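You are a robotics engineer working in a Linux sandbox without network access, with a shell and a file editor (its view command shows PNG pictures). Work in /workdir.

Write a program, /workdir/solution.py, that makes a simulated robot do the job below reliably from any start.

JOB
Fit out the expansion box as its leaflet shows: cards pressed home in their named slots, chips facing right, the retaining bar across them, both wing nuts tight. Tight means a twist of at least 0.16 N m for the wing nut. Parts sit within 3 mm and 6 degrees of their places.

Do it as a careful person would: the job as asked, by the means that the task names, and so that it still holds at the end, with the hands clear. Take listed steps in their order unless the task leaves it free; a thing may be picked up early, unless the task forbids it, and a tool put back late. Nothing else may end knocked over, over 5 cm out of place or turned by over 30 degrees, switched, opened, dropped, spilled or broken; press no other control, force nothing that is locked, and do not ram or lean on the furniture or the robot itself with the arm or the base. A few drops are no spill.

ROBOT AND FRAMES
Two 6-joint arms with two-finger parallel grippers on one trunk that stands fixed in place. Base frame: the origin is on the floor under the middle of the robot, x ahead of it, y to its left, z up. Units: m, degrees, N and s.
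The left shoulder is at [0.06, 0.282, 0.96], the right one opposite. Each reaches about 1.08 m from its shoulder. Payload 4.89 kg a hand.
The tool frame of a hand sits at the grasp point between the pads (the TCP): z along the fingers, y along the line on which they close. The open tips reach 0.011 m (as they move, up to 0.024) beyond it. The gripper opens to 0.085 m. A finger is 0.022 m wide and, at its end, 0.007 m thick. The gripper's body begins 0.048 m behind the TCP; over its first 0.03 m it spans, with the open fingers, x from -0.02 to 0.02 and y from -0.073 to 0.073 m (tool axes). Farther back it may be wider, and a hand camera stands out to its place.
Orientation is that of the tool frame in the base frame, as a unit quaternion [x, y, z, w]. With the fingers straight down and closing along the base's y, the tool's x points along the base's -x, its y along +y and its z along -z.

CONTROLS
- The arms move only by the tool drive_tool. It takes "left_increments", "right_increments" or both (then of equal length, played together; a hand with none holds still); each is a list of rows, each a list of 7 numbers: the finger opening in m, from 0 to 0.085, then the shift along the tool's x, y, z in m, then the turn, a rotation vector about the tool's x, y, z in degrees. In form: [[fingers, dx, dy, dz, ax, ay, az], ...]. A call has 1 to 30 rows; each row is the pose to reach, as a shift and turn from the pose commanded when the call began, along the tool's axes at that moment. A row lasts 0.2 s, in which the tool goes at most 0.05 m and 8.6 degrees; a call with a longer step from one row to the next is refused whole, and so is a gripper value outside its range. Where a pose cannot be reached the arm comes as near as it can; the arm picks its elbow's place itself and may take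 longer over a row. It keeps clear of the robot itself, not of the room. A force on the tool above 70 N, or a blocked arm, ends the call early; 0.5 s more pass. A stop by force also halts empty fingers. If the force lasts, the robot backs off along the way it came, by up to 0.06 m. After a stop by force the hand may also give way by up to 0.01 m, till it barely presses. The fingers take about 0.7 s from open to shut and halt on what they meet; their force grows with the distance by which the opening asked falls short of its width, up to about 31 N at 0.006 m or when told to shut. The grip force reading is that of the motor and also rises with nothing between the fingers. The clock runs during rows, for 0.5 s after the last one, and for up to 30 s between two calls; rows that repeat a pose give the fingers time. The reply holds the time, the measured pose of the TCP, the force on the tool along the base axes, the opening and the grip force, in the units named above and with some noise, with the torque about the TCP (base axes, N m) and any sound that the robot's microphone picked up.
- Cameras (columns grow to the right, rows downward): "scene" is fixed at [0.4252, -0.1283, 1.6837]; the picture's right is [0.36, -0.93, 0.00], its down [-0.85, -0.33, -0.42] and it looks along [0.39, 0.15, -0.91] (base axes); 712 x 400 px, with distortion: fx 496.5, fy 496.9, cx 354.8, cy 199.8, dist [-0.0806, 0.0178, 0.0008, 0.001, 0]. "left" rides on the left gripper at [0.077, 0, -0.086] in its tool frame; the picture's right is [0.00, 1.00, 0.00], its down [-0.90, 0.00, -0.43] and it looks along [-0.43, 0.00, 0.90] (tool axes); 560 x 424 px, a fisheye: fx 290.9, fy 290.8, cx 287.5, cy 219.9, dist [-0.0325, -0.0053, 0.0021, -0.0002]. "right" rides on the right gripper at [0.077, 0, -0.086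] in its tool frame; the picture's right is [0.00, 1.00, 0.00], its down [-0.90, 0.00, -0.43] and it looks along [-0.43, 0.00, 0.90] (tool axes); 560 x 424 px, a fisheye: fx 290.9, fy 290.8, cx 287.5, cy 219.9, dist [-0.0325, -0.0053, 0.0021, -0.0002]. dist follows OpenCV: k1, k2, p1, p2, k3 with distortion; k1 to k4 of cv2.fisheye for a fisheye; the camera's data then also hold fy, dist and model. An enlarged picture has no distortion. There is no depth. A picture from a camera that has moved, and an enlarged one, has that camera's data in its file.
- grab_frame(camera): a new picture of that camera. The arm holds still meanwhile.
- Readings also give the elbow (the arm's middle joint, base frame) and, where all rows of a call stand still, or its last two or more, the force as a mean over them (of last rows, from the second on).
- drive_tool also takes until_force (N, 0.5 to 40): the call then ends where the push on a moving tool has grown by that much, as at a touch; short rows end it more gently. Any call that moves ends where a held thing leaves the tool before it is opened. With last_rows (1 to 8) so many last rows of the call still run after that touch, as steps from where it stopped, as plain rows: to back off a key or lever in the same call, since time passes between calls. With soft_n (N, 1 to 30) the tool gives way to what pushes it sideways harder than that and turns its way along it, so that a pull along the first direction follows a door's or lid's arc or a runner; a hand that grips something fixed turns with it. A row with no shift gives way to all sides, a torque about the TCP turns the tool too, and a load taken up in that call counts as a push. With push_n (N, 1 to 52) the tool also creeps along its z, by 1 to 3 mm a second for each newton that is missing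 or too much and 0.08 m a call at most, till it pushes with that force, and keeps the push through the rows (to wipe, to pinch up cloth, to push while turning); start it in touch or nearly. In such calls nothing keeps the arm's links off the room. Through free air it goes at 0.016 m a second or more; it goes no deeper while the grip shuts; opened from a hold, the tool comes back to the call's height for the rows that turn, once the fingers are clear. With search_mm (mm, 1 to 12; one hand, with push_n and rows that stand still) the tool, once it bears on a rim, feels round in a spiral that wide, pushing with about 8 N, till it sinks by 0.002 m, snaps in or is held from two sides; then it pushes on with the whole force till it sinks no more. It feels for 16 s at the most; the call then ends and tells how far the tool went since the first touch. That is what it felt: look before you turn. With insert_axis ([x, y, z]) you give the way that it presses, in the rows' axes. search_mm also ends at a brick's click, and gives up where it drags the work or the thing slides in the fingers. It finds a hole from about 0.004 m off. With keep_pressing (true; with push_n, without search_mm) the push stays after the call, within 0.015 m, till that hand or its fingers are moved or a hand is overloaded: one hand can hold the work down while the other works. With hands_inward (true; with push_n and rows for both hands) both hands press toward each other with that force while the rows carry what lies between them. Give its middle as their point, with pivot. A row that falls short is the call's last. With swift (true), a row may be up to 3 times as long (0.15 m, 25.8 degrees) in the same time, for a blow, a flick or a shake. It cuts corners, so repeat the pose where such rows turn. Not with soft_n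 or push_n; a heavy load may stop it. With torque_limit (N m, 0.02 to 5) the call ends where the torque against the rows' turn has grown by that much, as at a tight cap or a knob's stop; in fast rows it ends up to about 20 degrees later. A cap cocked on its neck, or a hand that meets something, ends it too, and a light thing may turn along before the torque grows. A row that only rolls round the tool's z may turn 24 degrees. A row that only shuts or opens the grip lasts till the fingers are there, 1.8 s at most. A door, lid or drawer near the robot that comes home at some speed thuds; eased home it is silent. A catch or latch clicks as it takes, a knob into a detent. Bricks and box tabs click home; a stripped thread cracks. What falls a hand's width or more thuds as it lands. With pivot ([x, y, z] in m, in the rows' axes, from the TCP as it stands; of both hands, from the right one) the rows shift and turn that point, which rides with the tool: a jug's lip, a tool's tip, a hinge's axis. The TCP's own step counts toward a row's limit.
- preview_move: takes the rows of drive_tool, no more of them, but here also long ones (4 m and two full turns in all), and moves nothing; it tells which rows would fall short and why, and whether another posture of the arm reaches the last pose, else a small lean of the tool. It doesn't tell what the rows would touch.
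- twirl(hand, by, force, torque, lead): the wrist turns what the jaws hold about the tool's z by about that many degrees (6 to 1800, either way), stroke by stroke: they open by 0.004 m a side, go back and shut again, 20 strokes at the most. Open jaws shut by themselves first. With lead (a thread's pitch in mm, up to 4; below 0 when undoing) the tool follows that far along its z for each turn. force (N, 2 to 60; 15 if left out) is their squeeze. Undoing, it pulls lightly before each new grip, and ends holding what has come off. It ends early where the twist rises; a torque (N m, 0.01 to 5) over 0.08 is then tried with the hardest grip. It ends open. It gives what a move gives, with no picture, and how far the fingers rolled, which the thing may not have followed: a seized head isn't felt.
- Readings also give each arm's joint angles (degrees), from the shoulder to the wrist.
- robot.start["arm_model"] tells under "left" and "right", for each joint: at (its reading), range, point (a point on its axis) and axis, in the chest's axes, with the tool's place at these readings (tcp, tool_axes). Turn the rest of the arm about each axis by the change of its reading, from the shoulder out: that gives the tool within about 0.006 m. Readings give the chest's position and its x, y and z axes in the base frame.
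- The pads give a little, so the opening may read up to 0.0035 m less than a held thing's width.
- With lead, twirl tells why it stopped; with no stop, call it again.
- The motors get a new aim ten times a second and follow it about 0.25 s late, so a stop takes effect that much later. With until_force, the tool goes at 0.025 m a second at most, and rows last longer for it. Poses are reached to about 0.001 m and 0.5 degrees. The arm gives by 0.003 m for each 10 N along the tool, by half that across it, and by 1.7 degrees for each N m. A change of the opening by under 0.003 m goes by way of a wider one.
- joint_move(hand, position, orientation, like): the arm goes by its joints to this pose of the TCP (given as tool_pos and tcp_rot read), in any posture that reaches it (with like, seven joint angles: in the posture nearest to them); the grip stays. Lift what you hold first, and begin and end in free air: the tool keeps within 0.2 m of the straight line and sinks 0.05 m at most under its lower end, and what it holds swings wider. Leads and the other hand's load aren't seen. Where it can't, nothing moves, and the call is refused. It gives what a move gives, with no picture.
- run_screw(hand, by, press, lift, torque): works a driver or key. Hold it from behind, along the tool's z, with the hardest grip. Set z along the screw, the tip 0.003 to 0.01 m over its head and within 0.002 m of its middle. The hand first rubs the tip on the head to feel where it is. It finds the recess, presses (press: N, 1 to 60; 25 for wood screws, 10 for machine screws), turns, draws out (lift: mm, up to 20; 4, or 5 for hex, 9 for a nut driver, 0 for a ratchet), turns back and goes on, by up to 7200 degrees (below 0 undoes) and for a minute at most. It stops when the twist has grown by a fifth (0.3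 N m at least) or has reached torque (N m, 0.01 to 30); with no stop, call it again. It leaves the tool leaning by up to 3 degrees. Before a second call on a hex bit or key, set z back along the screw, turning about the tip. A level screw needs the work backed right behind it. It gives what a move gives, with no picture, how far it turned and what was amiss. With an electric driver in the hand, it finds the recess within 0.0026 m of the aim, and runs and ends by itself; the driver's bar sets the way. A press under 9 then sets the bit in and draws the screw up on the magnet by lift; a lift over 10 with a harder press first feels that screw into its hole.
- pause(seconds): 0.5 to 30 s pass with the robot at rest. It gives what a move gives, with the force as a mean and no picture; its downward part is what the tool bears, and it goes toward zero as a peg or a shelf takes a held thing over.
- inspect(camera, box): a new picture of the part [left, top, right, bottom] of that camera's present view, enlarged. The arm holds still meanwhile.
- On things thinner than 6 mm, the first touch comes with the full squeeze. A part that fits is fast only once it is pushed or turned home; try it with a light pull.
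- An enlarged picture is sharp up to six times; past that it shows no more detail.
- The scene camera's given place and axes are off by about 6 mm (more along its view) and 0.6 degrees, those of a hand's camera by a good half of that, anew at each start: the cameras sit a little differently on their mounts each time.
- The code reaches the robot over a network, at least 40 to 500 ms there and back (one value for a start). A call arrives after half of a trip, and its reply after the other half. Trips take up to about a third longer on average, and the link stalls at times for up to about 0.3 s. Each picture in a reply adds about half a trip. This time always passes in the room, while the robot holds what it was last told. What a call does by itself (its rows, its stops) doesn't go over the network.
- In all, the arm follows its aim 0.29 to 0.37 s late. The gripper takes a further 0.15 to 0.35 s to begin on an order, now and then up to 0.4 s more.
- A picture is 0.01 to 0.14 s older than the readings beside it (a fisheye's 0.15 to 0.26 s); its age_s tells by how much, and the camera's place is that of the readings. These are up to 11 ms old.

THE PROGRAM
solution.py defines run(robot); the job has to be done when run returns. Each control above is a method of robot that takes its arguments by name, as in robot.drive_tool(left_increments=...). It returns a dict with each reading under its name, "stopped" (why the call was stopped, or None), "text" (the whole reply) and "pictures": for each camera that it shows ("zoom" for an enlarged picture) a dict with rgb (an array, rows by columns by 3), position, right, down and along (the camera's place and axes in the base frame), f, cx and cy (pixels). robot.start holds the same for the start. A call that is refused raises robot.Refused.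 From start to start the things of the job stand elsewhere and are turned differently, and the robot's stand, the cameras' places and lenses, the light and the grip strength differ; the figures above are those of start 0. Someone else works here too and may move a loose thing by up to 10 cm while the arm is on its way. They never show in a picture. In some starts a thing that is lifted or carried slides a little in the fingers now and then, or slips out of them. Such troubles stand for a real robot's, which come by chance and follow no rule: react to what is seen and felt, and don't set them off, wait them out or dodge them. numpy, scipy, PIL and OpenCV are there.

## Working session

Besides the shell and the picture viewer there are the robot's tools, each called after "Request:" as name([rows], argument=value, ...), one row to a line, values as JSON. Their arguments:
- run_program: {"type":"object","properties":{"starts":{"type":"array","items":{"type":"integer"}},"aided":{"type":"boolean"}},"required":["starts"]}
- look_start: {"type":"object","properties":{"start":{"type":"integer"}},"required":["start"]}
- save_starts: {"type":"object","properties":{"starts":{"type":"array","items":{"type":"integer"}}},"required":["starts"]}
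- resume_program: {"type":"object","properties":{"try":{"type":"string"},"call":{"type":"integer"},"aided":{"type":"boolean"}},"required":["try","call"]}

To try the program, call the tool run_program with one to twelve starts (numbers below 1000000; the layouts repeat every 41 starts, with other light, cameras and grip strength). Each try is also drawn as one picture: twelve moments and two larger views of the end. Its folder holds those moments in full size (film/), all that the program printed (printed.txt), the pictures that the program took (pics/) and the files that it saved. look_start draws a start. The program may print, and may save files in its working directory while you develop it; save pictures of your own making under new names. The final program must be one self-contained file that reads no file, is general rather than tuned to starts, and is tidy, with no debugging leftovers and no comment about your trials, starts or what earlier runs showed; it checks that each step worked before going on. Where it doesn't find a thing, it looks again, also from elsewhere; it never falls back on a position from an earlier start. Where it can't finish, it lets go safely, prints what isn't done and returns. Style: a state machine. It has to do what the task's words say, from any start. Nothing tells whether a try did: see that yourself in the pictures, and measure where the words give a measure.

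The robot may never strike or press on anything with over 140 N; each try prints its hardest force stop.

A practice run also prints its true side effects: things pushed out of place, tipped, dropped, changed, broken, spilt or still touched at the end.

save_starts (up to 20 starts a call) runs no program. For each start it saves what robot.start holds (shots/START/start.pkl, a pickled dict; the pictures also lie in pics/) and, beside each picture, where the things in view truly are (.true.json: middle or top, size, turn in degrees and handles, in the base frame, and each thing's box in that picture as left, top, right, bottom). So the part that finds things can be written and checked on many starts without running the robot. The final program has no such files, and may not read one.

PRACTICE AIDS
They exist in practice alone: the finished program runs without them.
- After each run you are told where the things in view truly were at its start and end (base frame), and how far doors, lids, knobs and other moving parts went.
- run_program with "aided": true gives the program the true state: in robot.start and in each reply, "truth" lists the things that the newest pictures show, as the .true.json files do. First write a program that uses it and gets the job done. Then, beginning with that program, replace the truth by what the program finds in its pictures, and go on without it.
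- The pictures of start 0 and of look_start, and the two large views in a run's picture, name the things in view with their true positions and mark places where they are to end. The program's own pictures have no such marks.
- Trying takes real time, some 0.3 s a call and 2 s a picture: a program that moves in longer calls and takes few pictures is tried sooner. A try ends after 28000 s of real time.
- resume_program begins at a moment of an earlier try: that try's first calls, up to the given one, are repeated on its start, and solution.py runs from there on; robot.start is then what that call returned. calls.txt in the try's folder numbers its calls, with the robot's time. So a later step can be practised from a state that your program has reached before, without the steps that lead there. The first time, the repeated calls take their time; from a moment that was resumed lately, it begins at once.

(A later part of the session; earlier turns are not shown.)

```bash
cd /workdir/dev && cat src/d_arm.py src/e_vision.py
```

```text
# ------------------------------------------------------------------------------- arm and camera

class Trouble(Exception):
    """A step did not work out; the state machine looks again and repeats it."""


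class Slipped(Trouble):
    """What the hand held has left it."""


class Arm:
    """One arm with its gripper and camera. aim is the pose last commanded, tool the one measured."""

    def __init__(self, robot, name):
        self.robot, self.name, self.side = robot, name, SIDES[name]
        self.shoulder = SHOULDER * (1, -self.side, 1)
        self.partner = None     # the other arm
        self.lens = robot.start["pictures"][name]
        self.mount, self.balance, self.calibrated = CAMERA_MOUNT, np.float32([0.9, 0.96, 1.16]), False
        self.heard = ""
        self.note(robot.start)
        self.aim, self.opening, self.still = self.tool, min(self.width, WIDE_OPEN), True
        self.load = None        # the part in the fingers
        self.held = None        # its pose in the tool's frame

    def note(self, reply):
        self.tool = pose(reply[f"{self.name}_tool_pos"])
        self.tool[:3, :3] = Rotation.from_quat(reply[f"{self.name}_tcp_rot"]).as_matrix()
        self.width = reply[f"{self.name}_grip_width"]
        self.force = np.array(reply.get(f"{self.name}_mean force", reply[f"{self.name}_contact_force"]))
        self.moment = np.array(reply[f"{self.name}_moment"])
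        self.heard += " ".join(line for line in reply["text"].splitlines() if line.startswith("heard"))

    def posture(self, tool):
        return posture(self.side, tool)

    def cargo(self):
        """Corners of what the hand holds, in the tool's frame."""
        return put(self.held, corners(self.load.shape.solids)) if self.load else np.zeros((0, 3))

    def drive(self, tools, **options):
        """Runs through poses, one to a row. Returns whether a touch or a twist ended it early."""
        while tools:
            steps = [inv(self.aim) @ tool for tool in tools[:30]]
            steps = list(itertools.takewhile(lambda step: norm(turn_of(step)) < 170, steps))
            rows = [[float(v) for v in (self.opening, *step[:3, 3], *turn_of(step))] for step in steps]
            reply = self.robot.drive_tool(**{f"{self.name}_increments": rows}, **options)
            self.note(reply)
            self.aim, tools, self.still = tools[len(rows) - 1], tools[len(rows):], False
            miss = inv(self.aim) @ self.tool
            short = "short by" in reply["text"] and (norm(miss[:3, 3]) > 0.004 or norm(turn_of(miss)) > 2.5)
            if reply["stopped"] or short:
                self.aim = self.tool
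            if self.load and (self.width < 0.001 or "held thing left" in str(reply["stopped"])):
                raise Slipped(f"the {self.load.name} slipped out of the {self.name} hand")
            if reply["stopped"] and options:
                return True
            if reply["stopped"] or short:
                raise Trouble(f"the {self.name} arm: {reply['stopped'] or 'a move fell short'}")
        return False

    def move(self, *goals, step=0.04, rest=2, **options):
        """Goes straight from pose to pose, then stands still for some rows."""
        tools = [self.aim]
        for goal in goals:
            start = tools[-1]
            change = inv(start) @ goal
            count = int(np.ceil(max(norm(change[:3, 3]) / step, norm(turn_of(change)) / 8) - 1e-6))
            tools += [between(start, goal, (k + 1) / count) for k in range(count)]
        return self.drive(tools[1:] + [goals[-1]] * rest, **options)

    def shift(self, shift, **options):
        return self.move(shifted(self.aim, shift), **options)

    def feel(self, shift, force=4.0, step=0.004):
        """Moves by a shift unless something bars the way; a passing jolt does not count."""
        goal = shifted(self.aim, shift)
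        for _ in range(5):
            before = self.tool[:3, 3]
            if not self.move(goal, step=step, rest=0, until_force=force):
                return True
            if (self.tool[:3, 3] - before) @ shift < 0.001 * norm(shift):
                break
        return False

    def roll(self, angle, goal=None, **options):
        """Turns about the tool's z, by any angle, and ends at a goal close to that if there is one."""
        angles = np.linspace(0, angle, int(abs(angle) / 18) + 2)[1:]
        tools = [self.aim @ level((0, 0, 0), part) for part in angles]
        if goal is not None:
            tools += [between(tools[-1], goal, 0.5), goal]
        return self.drive(tools, **options)

    def come_to_rest(self):
        """Waits in free air until the tool stands still."""
        if not self.still:
            for _ in range(4):
                before = self.tool
                self.wait()
                if norm((self.tool - before)[:3, 3]) < 0.0005:
                    break
            self.aim, self.still = self.tool, True

    def settle(self, goal, point):
        """Brings the measured pose to a goal, judged at a point of the tool's frame."""
        for _ in range(4):
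            self.come_to_rest()
            error = put(goal, point) - put(self.tool, point)
            if norm(error[:2]) < 0.0004 and abs(error[2]) < 0.001 and norm(turn_of(goal @ inv(self.tool))) < 0.5:
                return
            self.move(goal, rest=1)

    def grip(self, opening):
        self.opening = opening
        self.drive([self.aim])

    def wait(self, seconds=0.5):
        self.note(self.robot.pause(seconds=seconds))

    def whole_view(self):
        self.come_to_rest()
        return View(self, self.robot.grab_frame(camera=self.name)["pictures"][self.name])

    def view(self, points, margin=0.01):
        """An enlarged picture that takes in the points."""
        self.come_to_rest()
        local = put(inv(self.tool @ self.mount), points)
        pixels = project(self.lens, local)
        size = np.array(self.lens["rgb"].shape[1::-1])
        half = np.ptp(pixels, axis=0).max() / 2 + margin * self.lens["f"] / norm(local, axis=1).min()
        half = np.clip(half, 40, 190)
        middle = np.clip((pixels.min(0) + pixels.max(0)) / 2, half, size - half)
        box = [int(v) for v in (*(middle - half), *(middle + half))]
        return View(self, self.robot.inspect(camera=self.name, box=box)["pictures"]["zoom"])


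# ------------------------------------------------------------------------------------- pictures

def fisheye_radius(lens, angle):
    return angle * (1 + sum(k * angle ** (2 * i + 2) for i, k in enumerate(lens["dist"])))


def project(lens, points):
    """Pixel places of points given in a camera's frame."""
    if lens.get("model") == "fisheye":
        radius = np.maximum(np.hypot(points[..., :1], points[..., 1:2]), 1e-9)
        flat = points[..., :2] * fisheye_radius(lens, np.arctan2(radius, points[..., 2:])) / radius
    else:
        flat = points[..., :2] / np.maximum(points[..., 2:], 1e-6)
    return flat * np.float32([lens["f"], lens.get("fy", lens["f"])]) + np.float32([lens["cx"], lens["cy"]]) - 0.5


def likeness(tints, colour, palest=0.7):
    """From 0 to 1: how well tints match a colour, which may be somewhat paler or deeper."""
    colour = np.float32(colour)
    depth = np.clip((tints * colour).sum(-1) / (colour * colour).sum(-1), palest, 1.4)
    return np.exp(-((tints - depth[..., None] * colour) ** 2).sum(-1) / 0.05 ** 2)


class View:
    """A picture from a hand's camera, with the pose of that hand."""

    def __init__(self, arm, picture):
        self.arm, self.lens = arm, picture
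        self.image = cv2.GaussianBlur(picture["rgb"].astype(np.float32) * arm.balance, (0, 0), 0.7)
        self.size = np.array(self.image.shape[1::-1])
        axes = np.array([picture["right"], picture["down"], picture["along"]]).T
        self.tool = pose(arm.tool[:3, 3])
        self.tool[:3, :3] = Rotation.from_matrix(axes @ CAMERA_MOUNT[:3, :3].T).as_matrix()
        self.hands = [(owner.tool, hand_solids(owner.width)) for owner in (arm, arm.partner)]

    @property
    def camera(self):
        return self.tool @ self.arm.mount

    @property
    def eye(self):
        return self.camera[:3, 3]

    @cached_property
    def tints(self):
        return (self.image + 3) / (self.image + 3).sum(2, keepdims=True) - np.float32(1 / 3)

    @cached_property
    def faintest(self):
        """The least rise in level from pixel to pixel that stands out of the grain."""
        return max(1.2, 2.2 * np.median(norm(np.diff(self.image, axis=0), axis=2)))

    @cached_property
    def edge_gaps(self):
        """For each of eight directions, how far every pixel is from an edge that runs that way."""
        smooth = cv2.GaussianBlur(self.image, (0, 0), 0.8)
        dx, dy = (cv2.Sobel(smooth, cv2.CV_32F, *order) for order in ((1, 0), (0, 1)))
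        edges = cv2.Canny(dx.astype(np.int16), dy.astype(np.int16), 5 * self.faintest, 9 * self.faintest,
                          L2gradient=True) > 0
        runs = np.arctan2((2 * dx * dy).sum(2), (dx * dx - dy * dy).sum(2)) * 4 / np.pi + 4
        return np.stack([cv2.distanceTransform(np.uint8(~(edges & ((runs - k + 0.9) % 8 < 1.8))), cv2.DIST_L2, 3)
                         for k in range(8)])

    def pixels(self, points):
        return project(self.lens, put(inv(self.camera), points))

    def rays(self, pixels):
        """Directions in which pixels look."""
        lens = self.lens
        flat = (pixels + 0.5 - (lens["cx"], lens["cy"])) / (lens["f"], lens.get("fy", lens["f"]))
        radius = np.maximum(norm(flat, axis=1, keepdims=True), 1e-9)
        angle = np.arctan(radius)
        if lens.get("model") == "fisheye":
            angles = np.linspace(0, 1.5, 200)
            angle = np.interp(radius, fisheye_radius(lens, angles), angles)
        return np.c_[flat / radius * np.sin(angle), np.cos(angle)] @ self.camera[:3, :3].T

    def at_height(self, pixels, height):
        rays = self.rays(pixels)
        return self.eye + rays * (height - self.eye[2]) / np.minimum(rays[:, 2:], -1e-3)

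    def colours(self, pixels):
        """The picture at an array of pixel places with two leading axes."""
        return cv2.remap(self.image, pixels.astype(np.float32), None, cv2.INTER_LINEAR,
                         borderMode=cv2.BORDER_REPLICATE)

    def index(self, pixels):
        """Rows and columns of the nearest pixels."""
        return tuple(np.clip(pixels[..., k] + 0.5, 0, self.size[k] - 1).astype(np.int32) for k in (1, 0))

    def inside(self, pixels):
        return ((pixels > 3) & (pixels < self.size - 4)).all(-1)

    def shows(self, points, blockers=()):
        seen = self.inside(self.pixels(points))
        for frame, solids in [*self.hands, *blockers]:
            local = inv(frame)
            seen &= ~hidden(put(local, self.eye), put(local, points), solids)
        return seen

    def match(self, points, colours, blockers):
        """For those of the points that are in sight, how well they show their colours."""
        return likeness(self.tints[self.index(self.pixels(points))], colours, 0.5)[self.shows(points, blockers)]


# --------------------------------------------------------------------------------- fitting models

def misfit(view, edges, spots, places, tolerance):
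    """For each of many poses, from 0 to 1: how far the picture is from showing the edges and colours."""
    local = (inv(view.camera) @ places).astype(np.float32)
    turns, shifts = local[:, :3, :3].transpose(0, 2, 1), local[:, None, :3, 3]
    costs = []
    if len(edges):
        edges = edges.astype(np.float32)
        points = edges[:, 0] @ turns + shifts
        pixels = project(view.lens, points)
        run = project(view.lens, points + 0.001 * edges[:, 1] @ turns) - pixels
        ways = np.round(np.arctan2(run[..., 1], run[..., 0]) * 8 / np.pi).astype(np.int32) % 8
        eyes = -(turns @ local[:, :3, 3:])[..., 0]
        facing = np.maximum(*(eyes @ edges[:, k].T - (edges[:, 0] * edges[:, k]).sum(1) for k in (2, 3))) > 0
        limit = np.maximum(tolerance * view.lens["f"] / norm(shifts, axis=2), 2)
        gaps = np.minimum(view.edge_gaps[(ways, *view.index(pixels))] / limit, 1)
        costs.append((np.where(view.inside(pixels), gaps, 0.7) * facing).sum(1) / np.maximum(facing.sum(1), 1))
    if len(spots):
        pixels = project(view.lens, spots[:, 0].astype(np.float32) @ turns + shifts)
        match = likeness(view.tints[view.index(pixels)], spots[:, 1], 0.5)
        costs.append(1 - (match * view.inside(pixels)).mean(1))
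    return np.mean(costs, axis=0) if costs else np.ones(len(places))


def scatter(places, spread, count, generator):
    """So many poses near the given ones. A spread is three shifts and three turns, in the pose's frame."""
    offsets = generator.uniform(-1, 1, (count, 6)) * spread
    steps = np.tile(np.eye(4), (count, 1, 1))
    steps[:, :3, :3] = Rotation.from_rotvec(offsets[:, 3:], degrees=True).as_matrix()
    steps[:, :3, 3] = offsets[:, :3]
    return places[np.arange(count) % len(places)] @ steps


def narrow_down(sights, spots, places, spread, tolerance, rounds=3):
    """Keeps the poses that fit best and tries new ones ever closer to them. A sight is a view and
    the edges to look for in it. Returns the poses, best first, and their misfits."""
    generator = np.random.default_rng(0)
    for step in range(rounds + 1):
        costs = np.mean([misfit(view, edges[::len(edges) // 110 + 1], spots, places, tolerance)
                         for view, edges in sights], axis=0)
        best = np.argsort(costs)[:30]
        if step == rounds:
            return places[best], costs[best]
        places = np.concatenate([places[best], scatter(places[best], spread, 1200, generator)])
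        spread, tolerance = np.multiply(spread, 0.5), max(0.6 * tolerance, 0.001)


def visible(view, model, place, blockers):
    """The model's edge samples that a view should show."""
    edges = model.edges
    sight = put(inv(place), view.eye) - edges[:, 0]
    sight /= norm(sight, axis=1, keepdims=True)
    facing = (edges[:, 2:] * sight[:, None]).sum(2).max(1) > 0.02
    across = np.abs((edges[:, 1] * sight).sum(1)) < 0.997
    return edges[facing & across & view.shows(put(place, edges[:, 0]), [(place, model.solids), *blockers])]


def find_edges(view, edges, place, reach):
    """Looks across each edge sample for the edge in the picture. Returns a function that gives, for
    any pose, how far the samples that found one are from it, in metres."""
    points = put(place, edges[:, 0])
    pixels = view.pixels(points)
    run = view.pixels(put(place, edges[:, 0] + 1e-4 * edges[:, 1])) - pixels
    run /= norm(run, axis=1, keepdims=True)
    across = run[:, ::-1] * (1, -1)
    scale = np.median(norm(points - view.eye, axis=1)) / view.lens["f"]
    reach = max(reach / scale, 1.5)
    steps = np.arange(-int(2 * reach) - 4, int(2 * reach) + 5) / 2
    lines = pixels[:, None] + steps[:, None] * across[:, None]
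    profiles = np.mean([view.colours(lines + k * run[:, None]) for k in (-2, -1, 0, 1, 2)], axis=0)
    rise = norm(profiles[:, 4:] - profiles[:, :-4], axis=2) / 2
    before, here, after, steps = rise[:, :-2], rise[:, 1:-1], rise[:, 2:], steps[3:-3]
    peaks = (here >= before) & (here > after) & (here > view.faintest)
    choice = (peaks * np.sqrt(here) * np.exp(-(steps / reach) ** 2)).argmax(1)
    rows = np.flatnonzero(peaks.any(1))
    before, here, after = (a[rows, choice[rows]] for a in (before, here, after))
    offsets = steps[choice[rows]] + 0.25 * (before - after) / (before - 2 * here + after)
    found = (pixels[rows] * across[rows]).sum(1) + offsets
    return lambda at: ((view.pixels(put(at, edges[rows, 0])) * across[rows]).sum(1) - found) * scale


def adjust(errors, start, spread, width):
    """Least squares for offsets that are expected within a spread; errors over the width count little."""
    spread = np.asarray(spread, float)
    shares = np.divide(start, spread, out=np.zeros(len(spread)), where=spread > 0)
    for _ in range(4):
        now = errors(shares * spread)
        slopes = np.array([errors((shares + 1e-3 * unit) * spread) - now for unit in np.eye(len(spread))]) / 1e-3
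        weighted = slopes / (1 + (now / width) ** 2) * 8 / max(len(now), 1) / 0.0002 ** 2
        shares -= np.linalg.solve(weighted @ slopes.T + np.eye(len(spread)), weighted @ now + shares)
    return shares * spread


def locate(views, model, guess, spread, blockers=()):
    """The pose near a guess in which a model fits the views, and how far they bear it out, from 0 to 1."""
    def sights(place):
        found = [(view, visible(view, model, place, blockers)) for view in views]
        return [(view, edges) for view, edges in found if len(edges) > 10]

    def moved(offsets):
        return guess @ pose(offsets[:3], offsets[3:])

    def fit(start, scope, tolerance):
        if not sights(start):
            return guess, 0.0
        places = scatter(start[None], scope, 2500, np.random.default_rng(0))
        rough = inv(guess) @ narrow_down(sights(start), model.spots, places, np.multiply(scope, 0.25), tolerance)[0][0]
        offsets = np.r_[rough[:3, 3], turn_of(rough)]
        for reach in (0.0014, 0.0009, 0.0007):
            seen = sights(moved(offsets))
            if not seen:
                return guess, 0.0
            gauges = [find_edges(view, edges, moved(offsets), reach) for view, edges in seen]
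            offsets = adjust(lambda o: np.concatenate([gauge(moved(o)) for gauge in gauges]), offsets, spread, reach / 3)
        place = moved(offsets)
        borne_out = sum((np.abs(gauge(place)) < 0.0005).sum() for gauge in gauges) / sum(len(edges) for _, edges in seen)
        spots = put(place, model.spots[:, 0])
        match = np.concatenate([view.match(spots, model.spots[:, 1], blockers) for view in views])
        return place, borne_out * (min(match.mean() / 0.4, 1) if len(match) else 1)

    first = fit(guess, spread, max(max(spread[:3]) / 3, 0.0015))
    if first[1] > 0.95 or max(spread[:3]) <= 0.004:
        return first
    return max(first, fit(first[0], np.minimum(spread, (0.004, 0.004, 0.004, 2, 2, 2)), 0.001), key=lambda pair: pair[1])


def calibrate_camera(views, guess, blockers):
    """Finds how a hand's camera really sits, from views of the box. Returns the box's pose."""
    arm = views[0].arm
    fits = [(view, *locate([view], BOX, guess, (0.012, 0.012, 0.012, 1, 1, 3), blockers)) for view in views]
    fits = [(view, place) for view, place, share in fits if share > BOX.trust]
    if len(fits) < 4:
        raise Trouble(f"the {arm.name} camera does not see the box well enough")

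    def errors(offsets):
        arm.mount = CAMERA_MOUNT @ pose(offsets[6:9], offsets[9:])
        return np.concatenate([gauge(guess @ level(offsets[:3], offsets[5])) for gauge in gauges])

    offsets, spread = np.zeros(12), (0.05, 0.05, 0.05, 0, 0, 10, 0.02, 0.02, 0.02, 3, 3, 3)
    for width in (0.01, 0.0004, 0.0002):
        gauges = [find_edges(view, visible(view, BOX, place, blockers), place, 0.0008) for view, place in fits]
        offsets = adjust(errors, offsets, spread, width)
        left, box = np.median(np.abs(errors(offsets))), guess @ level(offsets[:3], offsets[5])
        fits = [(view, box) for view, _ in fits]
    if left > 0.0004:
        raise Trouble(f"the views of the {arm.name} camera do not agree")
    return box
```

```bash
cd /workdir/dev && cat src/f_find.py src/g_moves.py src/i_plans.py
```

```text
# --------------------------------------------------------------------------------- finding things

def places_at(points, yaws, rest=np.eye(4)):
    """A pose, turned by each of the yaws and set at each of the points."""
    places = np.tile([level((0, 0, 0), yaw) @ rest for yaw in yaws], (len(points), 1, 1, 1))
    places[:, :, :3, 3] += np.reshape(points, (-1, 1, 3))
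    return places.reshape(-1, 4, 4)


def seeds(view, colour, height, spacing, blockers=()):
    """Points at a height, spaced on a grid, where the view shows a colour."""
    rows, columns = np.nonzero(likeness(view.tints, colour, 0.6) > 0.55)
    points = view.at_height(np.c_[columns, rows], height)
    points = points[norm(points - view.eye, axis=1) < 0.9]
    points = points[np.unique(np.round(points[:, :2] / spacing) @ (1, 10000), return_index=True)[1]]
    return points[view.shows(points, blockers)] if len(points) else points


def hunt(view, model, places, spread, count=3):
    """Of many poses, the few that fit best and lie apart, each refined. Returns (misfit, pose), best first."""
    tolerance = 1.5 * spread[0]
    if len(model.spots):
        places = places[np.argsort(misfit(view, (), model.spots, places, tolerance))[:6000]]
    costs = misfit(view, model.edges[::len(model.edges) // 110 + 1], model.spots, places, tolerance)
    found = []
    while len(found) < count and len(places):
        near = norm(places[:, :3, 3] - places[costs.argmin(), :3, 3], axis=1) < 0.02
        best, fits = narrow_down([(view, model.edges)], model.spots, places[near], spread, tolerance)
        found.append((fits[0], best[0]))
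        places, costs = places[~near], costs[~near]
    return sorted(found, key=lambda option: option[0])


def hunt_box(view):
    points = seeds(view, GREEN, TABLE_HEIGHT + MAIN_BOARD, 0.006)
    places = places_at(points, range(0, 360, 5), pose((0.018, 0, -MAIN_BOARD)))
    return hunt(view, BOX, places, (0.004, 0.004, 0.004, 0, 0, 3))


def hunt_card(view, card, table, blockers):
    points = seeds(view, card.spots[0, 1], table + CARD_IN_HOLDER, 0.004, blockers)
    return hunt(view, card, places_at(points, range(0, 180, 6), pose((0.0045, 0, 0))), (0.003, 0.003, 0.001, 0, 0, 3))


def hunt_bar(view, bar, table, blockers):
    flanks = patch(WOOD, np.linspace(-0.12, 0.12, 9), (-0.02, 0.02), -BAR_THICKNESS)
    points = seeds(view, STEEL, table + BAR_ON_REST, 0.007, blockers)
    return hunt(view, replace(bar, spots=np.concatenate([bar.spots, flanks])), places_at(points, range(0, 180, 3)),
                (0.004, 0.004, 0.001, 0, 0, 1.5), 2)


def hunt_specks(view, table, blockers):
    """Small steel things on the wood. Returns (misfit, pose) like the other hunts, but with no turn."""
    steel = np.uint8(likeness(view.tints, STEEL, 0.6) > 0.45)
    count, labels, _, middles = cv2.connectedComponentsWithStats(cv2.dilate(steel, np.ones((5, 5))))
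    areas = np.bincount(labels[steel > 0], minlength=count)
    found = []
    for point, area in zip(view.at_height(middles[1:], table + HUB_HEIGHT), areas[1:]):
        area = area * (norm(point - view.eye) / view.lens["f"]) ** 2
        if 1e-5 < area < 5e-4 and norm(point - view.eye) < 0.8 and view.shows(point[None], blockers)[0]:
            wood = view.match(point + [0.026 * direction(yaw) for yaw in range(0, 360, 15)], WOOD, ())
            found.append((1 - wood.sum() / 24 * min(area / 6e-5, 1), pose(point - UP * HUB_HEIGHT)))
    return sorted(found, key=lambda option: option[0])[:4]


def hunt_nut(view, nut, point):
    grid = [point + (x, y, 0) for x, y in itertools.product(np.linspace(-0.018, 0.018, 19), repeat=2)]
    return hunt(view, nut, places_at(grid, range(0, 180, 10)), (0.0012, 0.0012, 0, 0, 0, 5), 1)


def triangulate(views):
    """Points in space for the corners that the first view shares with the others."""
    greys = [cv2.cvtColor(view.lens["rgb"], cv2.COLOR_RGB2GRAY) for view in views]
    tracks = [cv2.goodFeaturesToTrack(greys[0], 2000, 0.005, 4)[:, 0]]
    rough = views[0].eye + 0.45 * views[0].rays(tracks[0])
    for view, grey in zip(views[1:], greys[1:]):
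        tracks.append(cv2.calcOpticalFlowPyrLK(greys[0], grey, tracks[0], np.float32(view.pixels(rough)),
                                               winSize=(13, 13), maxLevel=2, flags=cv2.OPTFLOW_USE_INITIAL_FLOW)[0])
    rays = [view.rays(track) for view, track in zip(views, tracks)]
    across = [np.eye(3) - ray[:, :, None] * ray[:, None] for ray in rays]
    points = (inv(sum(across) + 1e-9 * np.eye(3)) @ sum(a @ view.eye for a, view in zip(across, views))[..., None])[..., 0]
    misses = np.max([norm(view.pixels(points) - track, axis=1) for view, track in zip(views, tracks)], axis=0)
    return points[(misses < 0.7) & views[0].shows(points)]


def find_leaflet(views, box):
    """The leaflet's pose (origin under its middle, z up, y away from the robot), its half width, and
    its top edge (how far back, how high); None if the views show no board that stands up."""
    points = triangulate(views) - box[:3, 3]
    points = points[(norm(points[:, :2], axis=1) < 0.48) & (points[:, 2] > 0.04) & (points[:, 2] < 0.5)]
    if len(points) < 40:
        return None
    trios = points[np.random.default_rng(0).integers(len(points), size=(3, 1000))]
    normals = np.cross(trios[1] - trios[0], trios[2] - trios[0])
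    normals /= norm(normals, axis=1, keepdims=True) + 1e-12
    near = (np.abs(((points[:, None] - trios[0]) * normals).sum(2)) < 0.008) & (np.abs(normals[:, 2]) < 0.7) \
        & (norm(normals, axis=1) > 0.5)
    board = points[near[:, near.sum(0).argmax()]]
    if len(board) < 40 or np.ptp(board[:, 2]) < 0.1:
        return None
    normal = np.linalg.svd(board - board.mean(0), full_matrices=False)[2][2]
    frame = level((0, 0, 0), heading(normal * np.sign(normal @ direction(heading(box[:3, 3])))) - 90)
    x, y, z = put(inv(frame), board).T
    slope, foot = np.polyfit(z, y, 1)
    left, right = np.sort(x)[[1, -2]]
    top = np.sort(z)[-2] + 0.012
    return pose(box[:3, 3]) @ frame @ pose(((left + right) / 2, foot, 0)), (right - left) / 2 + 0.015, slope * top, top


def white_balance(views, box):
    """Gains that turn the cream of the box's ledge white."""
    ledge = put(box, patch(STEEL, (-0.108, -0.1, 0.1, 0.108), (-0.074, -0.068), RIM)[:, 0])
    cream = np.median(np.vstack([view.colours(view.pixels(ledge)[None])[0][view.shows(ledge)] for view in views]), 0)
    return np.float32(cream.mean() / cream)


def chip_side(views, place, blockers):
    """Above 0 where the chips of a card face its +x, below 0 where they face away: they make a face busy."""
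    votes = 0.0
    for view in views:
        eye = put(inv(place), view.eye) + 0.04 * UP
        face = put(place, [(np.sign(eye[0]) * 0.001, y, z) for y in np.linspace(-0.042, 0.042, 40)
                           for z in np.linspace(-0.06, -0.022, 20)])
        pixels, seen = view.pixels(face), view.shows(face, [(place, CARD_SOLIDS), *blockers])
        levels = np.where(seen, np.log(view.colours(pixels[None])[0].sum(1) + 10), np.nan).reshape(40, 20)
        steps = np.abs(np.r_[np.diff(levels, axis=0).ravel(), np.diff(levels, axis=1).ravel()])
        if abs(eye[0]) > 0.18 * norm(eye) and np.isfinite(steps).sum() > 300:
            edgy = max((view.edge_gaps.min(0)[view.index(pixels[seen])] < 1.5).mean(), 0.1)
            votes += np.sign(eye[0]) * (np.log(np.nanpercentile(steps, 75) / 0.11) + np.log(edgy / 0.23))
    return votes


# -------------------------------------------------------------------------------- getting about

LEAST_SLACK = 0.008


class Workplace:
    """What stands where, and how the arms get about in it."""

    def __init__(self, robot):
        self.arms = [Arm(robot, name) for name in SIDES]
        self.arms[0].partner, self.arms[1].partner = self.arms[::-1]
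        self.arm = self.arms[0]         # the one at work; the other is parked
        self.parts = parts_in_order()
        self.box = None
        self.leaflet = None
        self.backdrop = []              # pose and solids of the leaflet and of all that is behind it
        self.fence = np.zeros((0, 3))   # points on their fronts
        self.stands = []                # pose and solids of the card holder and the bar's rest

    @property
    def table(self):
        return TABLE_HEIGHT if self.box is None else self.box[2, 3]

    def standing(self, but=None):
        """Pose and solids of the box, the stands and the parts that lie somewhere."""
        things = [] if self.box is None else [(self.box, BOX_SOLIDS), *self.stands]
        for part in self.parts:
            place = self.box @ part.seat if part.seated else part.pose
            if place is not None and part is not but and all(arm.load is not part for arm in self.arms):
                things.append((place, part.shape.solids))
        return things

    def obstacles(self, but=None):
        return np.concatenate([put(place, shell(solids)) for place, solids in self.standing(but)])

    def raised(self, tool, opening, cargo=()):
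        """The pose, lifted until hand and cargo (points in the tool's frame) pass over everything low."""
        body = np.vstack([corners(hand_solids(opening)), *cargo])
        top = max([put(place, corners(solids))[:, 2].max() for place, solids in self.standing()],
                  default=self.table + 0.3)
        return shifted(tool, UP * max(0, top + (0.022 if len(cargo) else 0.012) - put(tool, body)[:, 2].min()))

    def within_reach(self, arm, tool, slack=0.03, room=0.035, cargo=()):
        """The pose, moved from or toward the shoulder until the arm can take it, clear of the fence."""
        step = 0.008 * direction(heading(tool[:3, 3] - arm.shoulder))
        for _ in range(70):
            if not arm.posture(tool).folded:
                break
            tool = shifted(tool, step)
        for _ in range(70):
            free = clearance(arm.side, tool, arm.opening, self.fence)
            if len(cargo):
                free = min(free, distance(put(inv(tool), self.fence), [(cargo.min(0), cargo.max(0))]))
            if arm.posture(tool).slack >= slack and free >= room or arm.posture(shifted(tool, -step)).folded:
                break
            tool = shifted(tool, -step)
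        return tool

    def travel(self, arm, goal, opening=None):
        """Up, across and down to a pose; the wrist turns the way that keeps it within its range."""
        cargo = arm.cargo()
        wide = max(arm.width, opening or 0)
        start, end = self.raised(arm.aim, wide, cargo), self.raised(goal, wide, cargo)
        before, after = arm.posture(start), arm.posture(end)
        yaw = (after.swing - after.roll) - (before.swing - before.roll)
        unwound = turned(end, end[:3, 3], -yaw * UP)
        way = []
        for share in np.linspace(0, 1, int(max(norm(end[:3, 3] - start[:3, 3]) / 0.035, abs(yaw) / 7.5)) + 2):
            tool = between(start, unwound, share)
            tool = self.raised(turned(tool, tool[:3, 3], share * yaw * UP), wide, cargo)
            way.append(self.within_reach(arm, tool, cargo=cargo))
        start, end = (self.within_reach(arm, tool, LEAST_SLACK / 2, 0) for tool in (start, end))
        if opening is not None:
            if norm(start - arm.aim) > 0.005:
                arm.move(start, rest=0)
            arm.opening = opening
        arm.move(start, *way, end, goal)

    def park(self, arm):
        """Out of the other arm's way, with the camera on the box."""
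        middle = np.array([1.0, 0, 0]) if self.box is None else self.box[:3, 3]
        points = [arm.shoulder + 0.44 * direction(swing * arm.side) + 0.16 * UP for swing in range(0, 121, 15)]
        point = next(point for point in points if norm((point - middle)[:2]) > 0.42
                     and arm.side * (heading(point) - heading(middle)) > 25)
        place = tool_pose(point, heading(middle - point), 25)
        if norm(place - arm.aim) > 0.03:
            self.travel(arm, place, None if arm.load else WIDE_OPEN)

    def use(self, arm):
        if arm is not self.arm:
            self.park(self.arm)
            self.arm = arm
        return arm

    def nearest_arm(self, point):
        return min(self.arms, key=lambda arm: norm(point - arm.shoulder) - 0.12 * (arm is self.arm))

    def look_at(self, arm, point, away, turn=0.0, lean=0, aside=0.0):
        """Aims a hand's camera at a point from so far away, as nearly as reach and room allow."""
        yaw = heading(point - arm.shoulder) + turn
        for lean in range(lean, lean - 45, -4):
            back = np.radians(lean + 18)
            eye = point + away * (np.cos(back) * UP - np.sin(back) * direction(yaw)) + aside * direction(yaw + 90)
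            tool = tool_pose(eye, yaw, lean) @ pose(-CAMERA_MOUNT[:3, 3])
            if not arm.posture(tool).folded and (eye - arm.shoulder) @ direction(yaw) > 0.25:
                break
        self.travel(arm, self.within_reach(arm, self.raised(tool, WIDE_OPEN, arm.cargo())),
                    None if arm.load else WIDE_OPEN)


# ------------------------------------------------------------------------------ choosing grasps

class Planner(Lookout):
    """Weighs the ways to take a part up and to set it in."""

    def ease(self, arm, tools, opening, low):
        """Up to about 1: how well an arm stands at all these poses, clear of low points; None if it cannot."""
        postures = [arm.posture(tool) for tool in tools]
        slack, roll = min(p.slack for p in postures), max(abs(p.roll) for p in postures)
        if slack < LEAST_SLACK or roll > ROLL_RANGE or any(p.folded or p.locked for p in postures):
            return None
        room = min(clearance(arm.side, tool, opening, self.fence) for tool in tools)
        gap = min(min(clearance(arm.side, tool, opening, low),
                      put(tool, corners(hand_solids(opening)))[:, 2].min() - self.table + 0.002) for tool in tools)
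        if room < 0.012 or gap < 0.0005:
            return None
        return min(slack / 0.04, 1) * 0.6 + min(room / 0.05, 1) * 0.4 + min(gap / 0.004, 1) * 0.4 - roll / 1000

    def best_seat(self, arm, part, held, width, low):
        """(ease, pose) of the best way to set in a part as it is held, or None."""
        shape, options = part.shape, []
        cargo = put(held, corners(shape.solids))
        for yaw in shape.turns:
            seat = self.box @ part.seat @ level((0, 0, 0), yaw)
            tools = [seat @ level(UP * shape.release, turn) @ inv(held) for turn in shape.sweep]
            rolls = [arm.posture(tool).roll for tool in tools]
            ease = self.ease(arm, [*tools, self.raised(tools[0], width, cargo)], width + 0.006, low)
            if ease is not None and np.ptp(rolls) < 180:
                options.append((ease, seat))
        return max(options, key=lambda option: option[0], default=None)

    def choose_grasp(self, part):
        """The arm and grasp that serve best at both ends; else the best for taking the part up."""
        low, best = self.obstacles(but=part), (-np.inf, None, None)
        for grasp in sorted(part.shape.grasps, key=lambda g: g.cost):
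            tool = part.pose @ grasp.tool
            for arm in self.arms:
                cost = grasp.cost + 0.15 * (arm is not self.arm) + 0.5 * sum(
                    norm(turn_of(inv(grasp.tool) @ failed.tool)) < 20 for failed in part.failed)
                if 1.4 - cost <= best[0]:
                    continue
                ease = self.ease(arm, [tool, shifted(tool, UP * part.shape.lift)], grasp.opening, low)
                if ease is None or ease - cost <= best[0]:
                    continue
                seat = self.best_seat(arm, part, inv(grasp.tool), grasp.width, low)
                score = (min(ease, seat[0]) if seat else ease - 3) - cost
                if score > best[0]:
                    best = (score, arm, grasp)
        if best[1] is None:
            raise Trouble(f"no hand can grasp the {part.name}")
        return best[1:]

    def spinners(self, arm, point):
        """(ease, arm, pose) of ways to set the tool on a stud, leaning only if reach asks for it."""
        low, options = np.zeros((0, 3)), []
        for lean in (0, 3, 6, 9):
            tool = tool_pose(point + UP * 0.015 * np.radians(lean), heading(point - arm.shoulder), lean,
                             tip_depth(STRADDLE))
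            for turn in (0, 45, -45):
                middle = tool @ level((0, 0, 0), turn - arm.posture(tool).roll)
                tools = [shifted(middle, UP * 0.02) @ level((0, 0, 0), roll)
                         for roll in np.linspace(-STROKE, STROKE, 7)]
                ease = self.ease(arm, tools, AROUND, low)
                if ease is not None:
                    options.append((ease - lean / 30 + 0.15 * (arm is self.arm), arm, middle))
        return options
```

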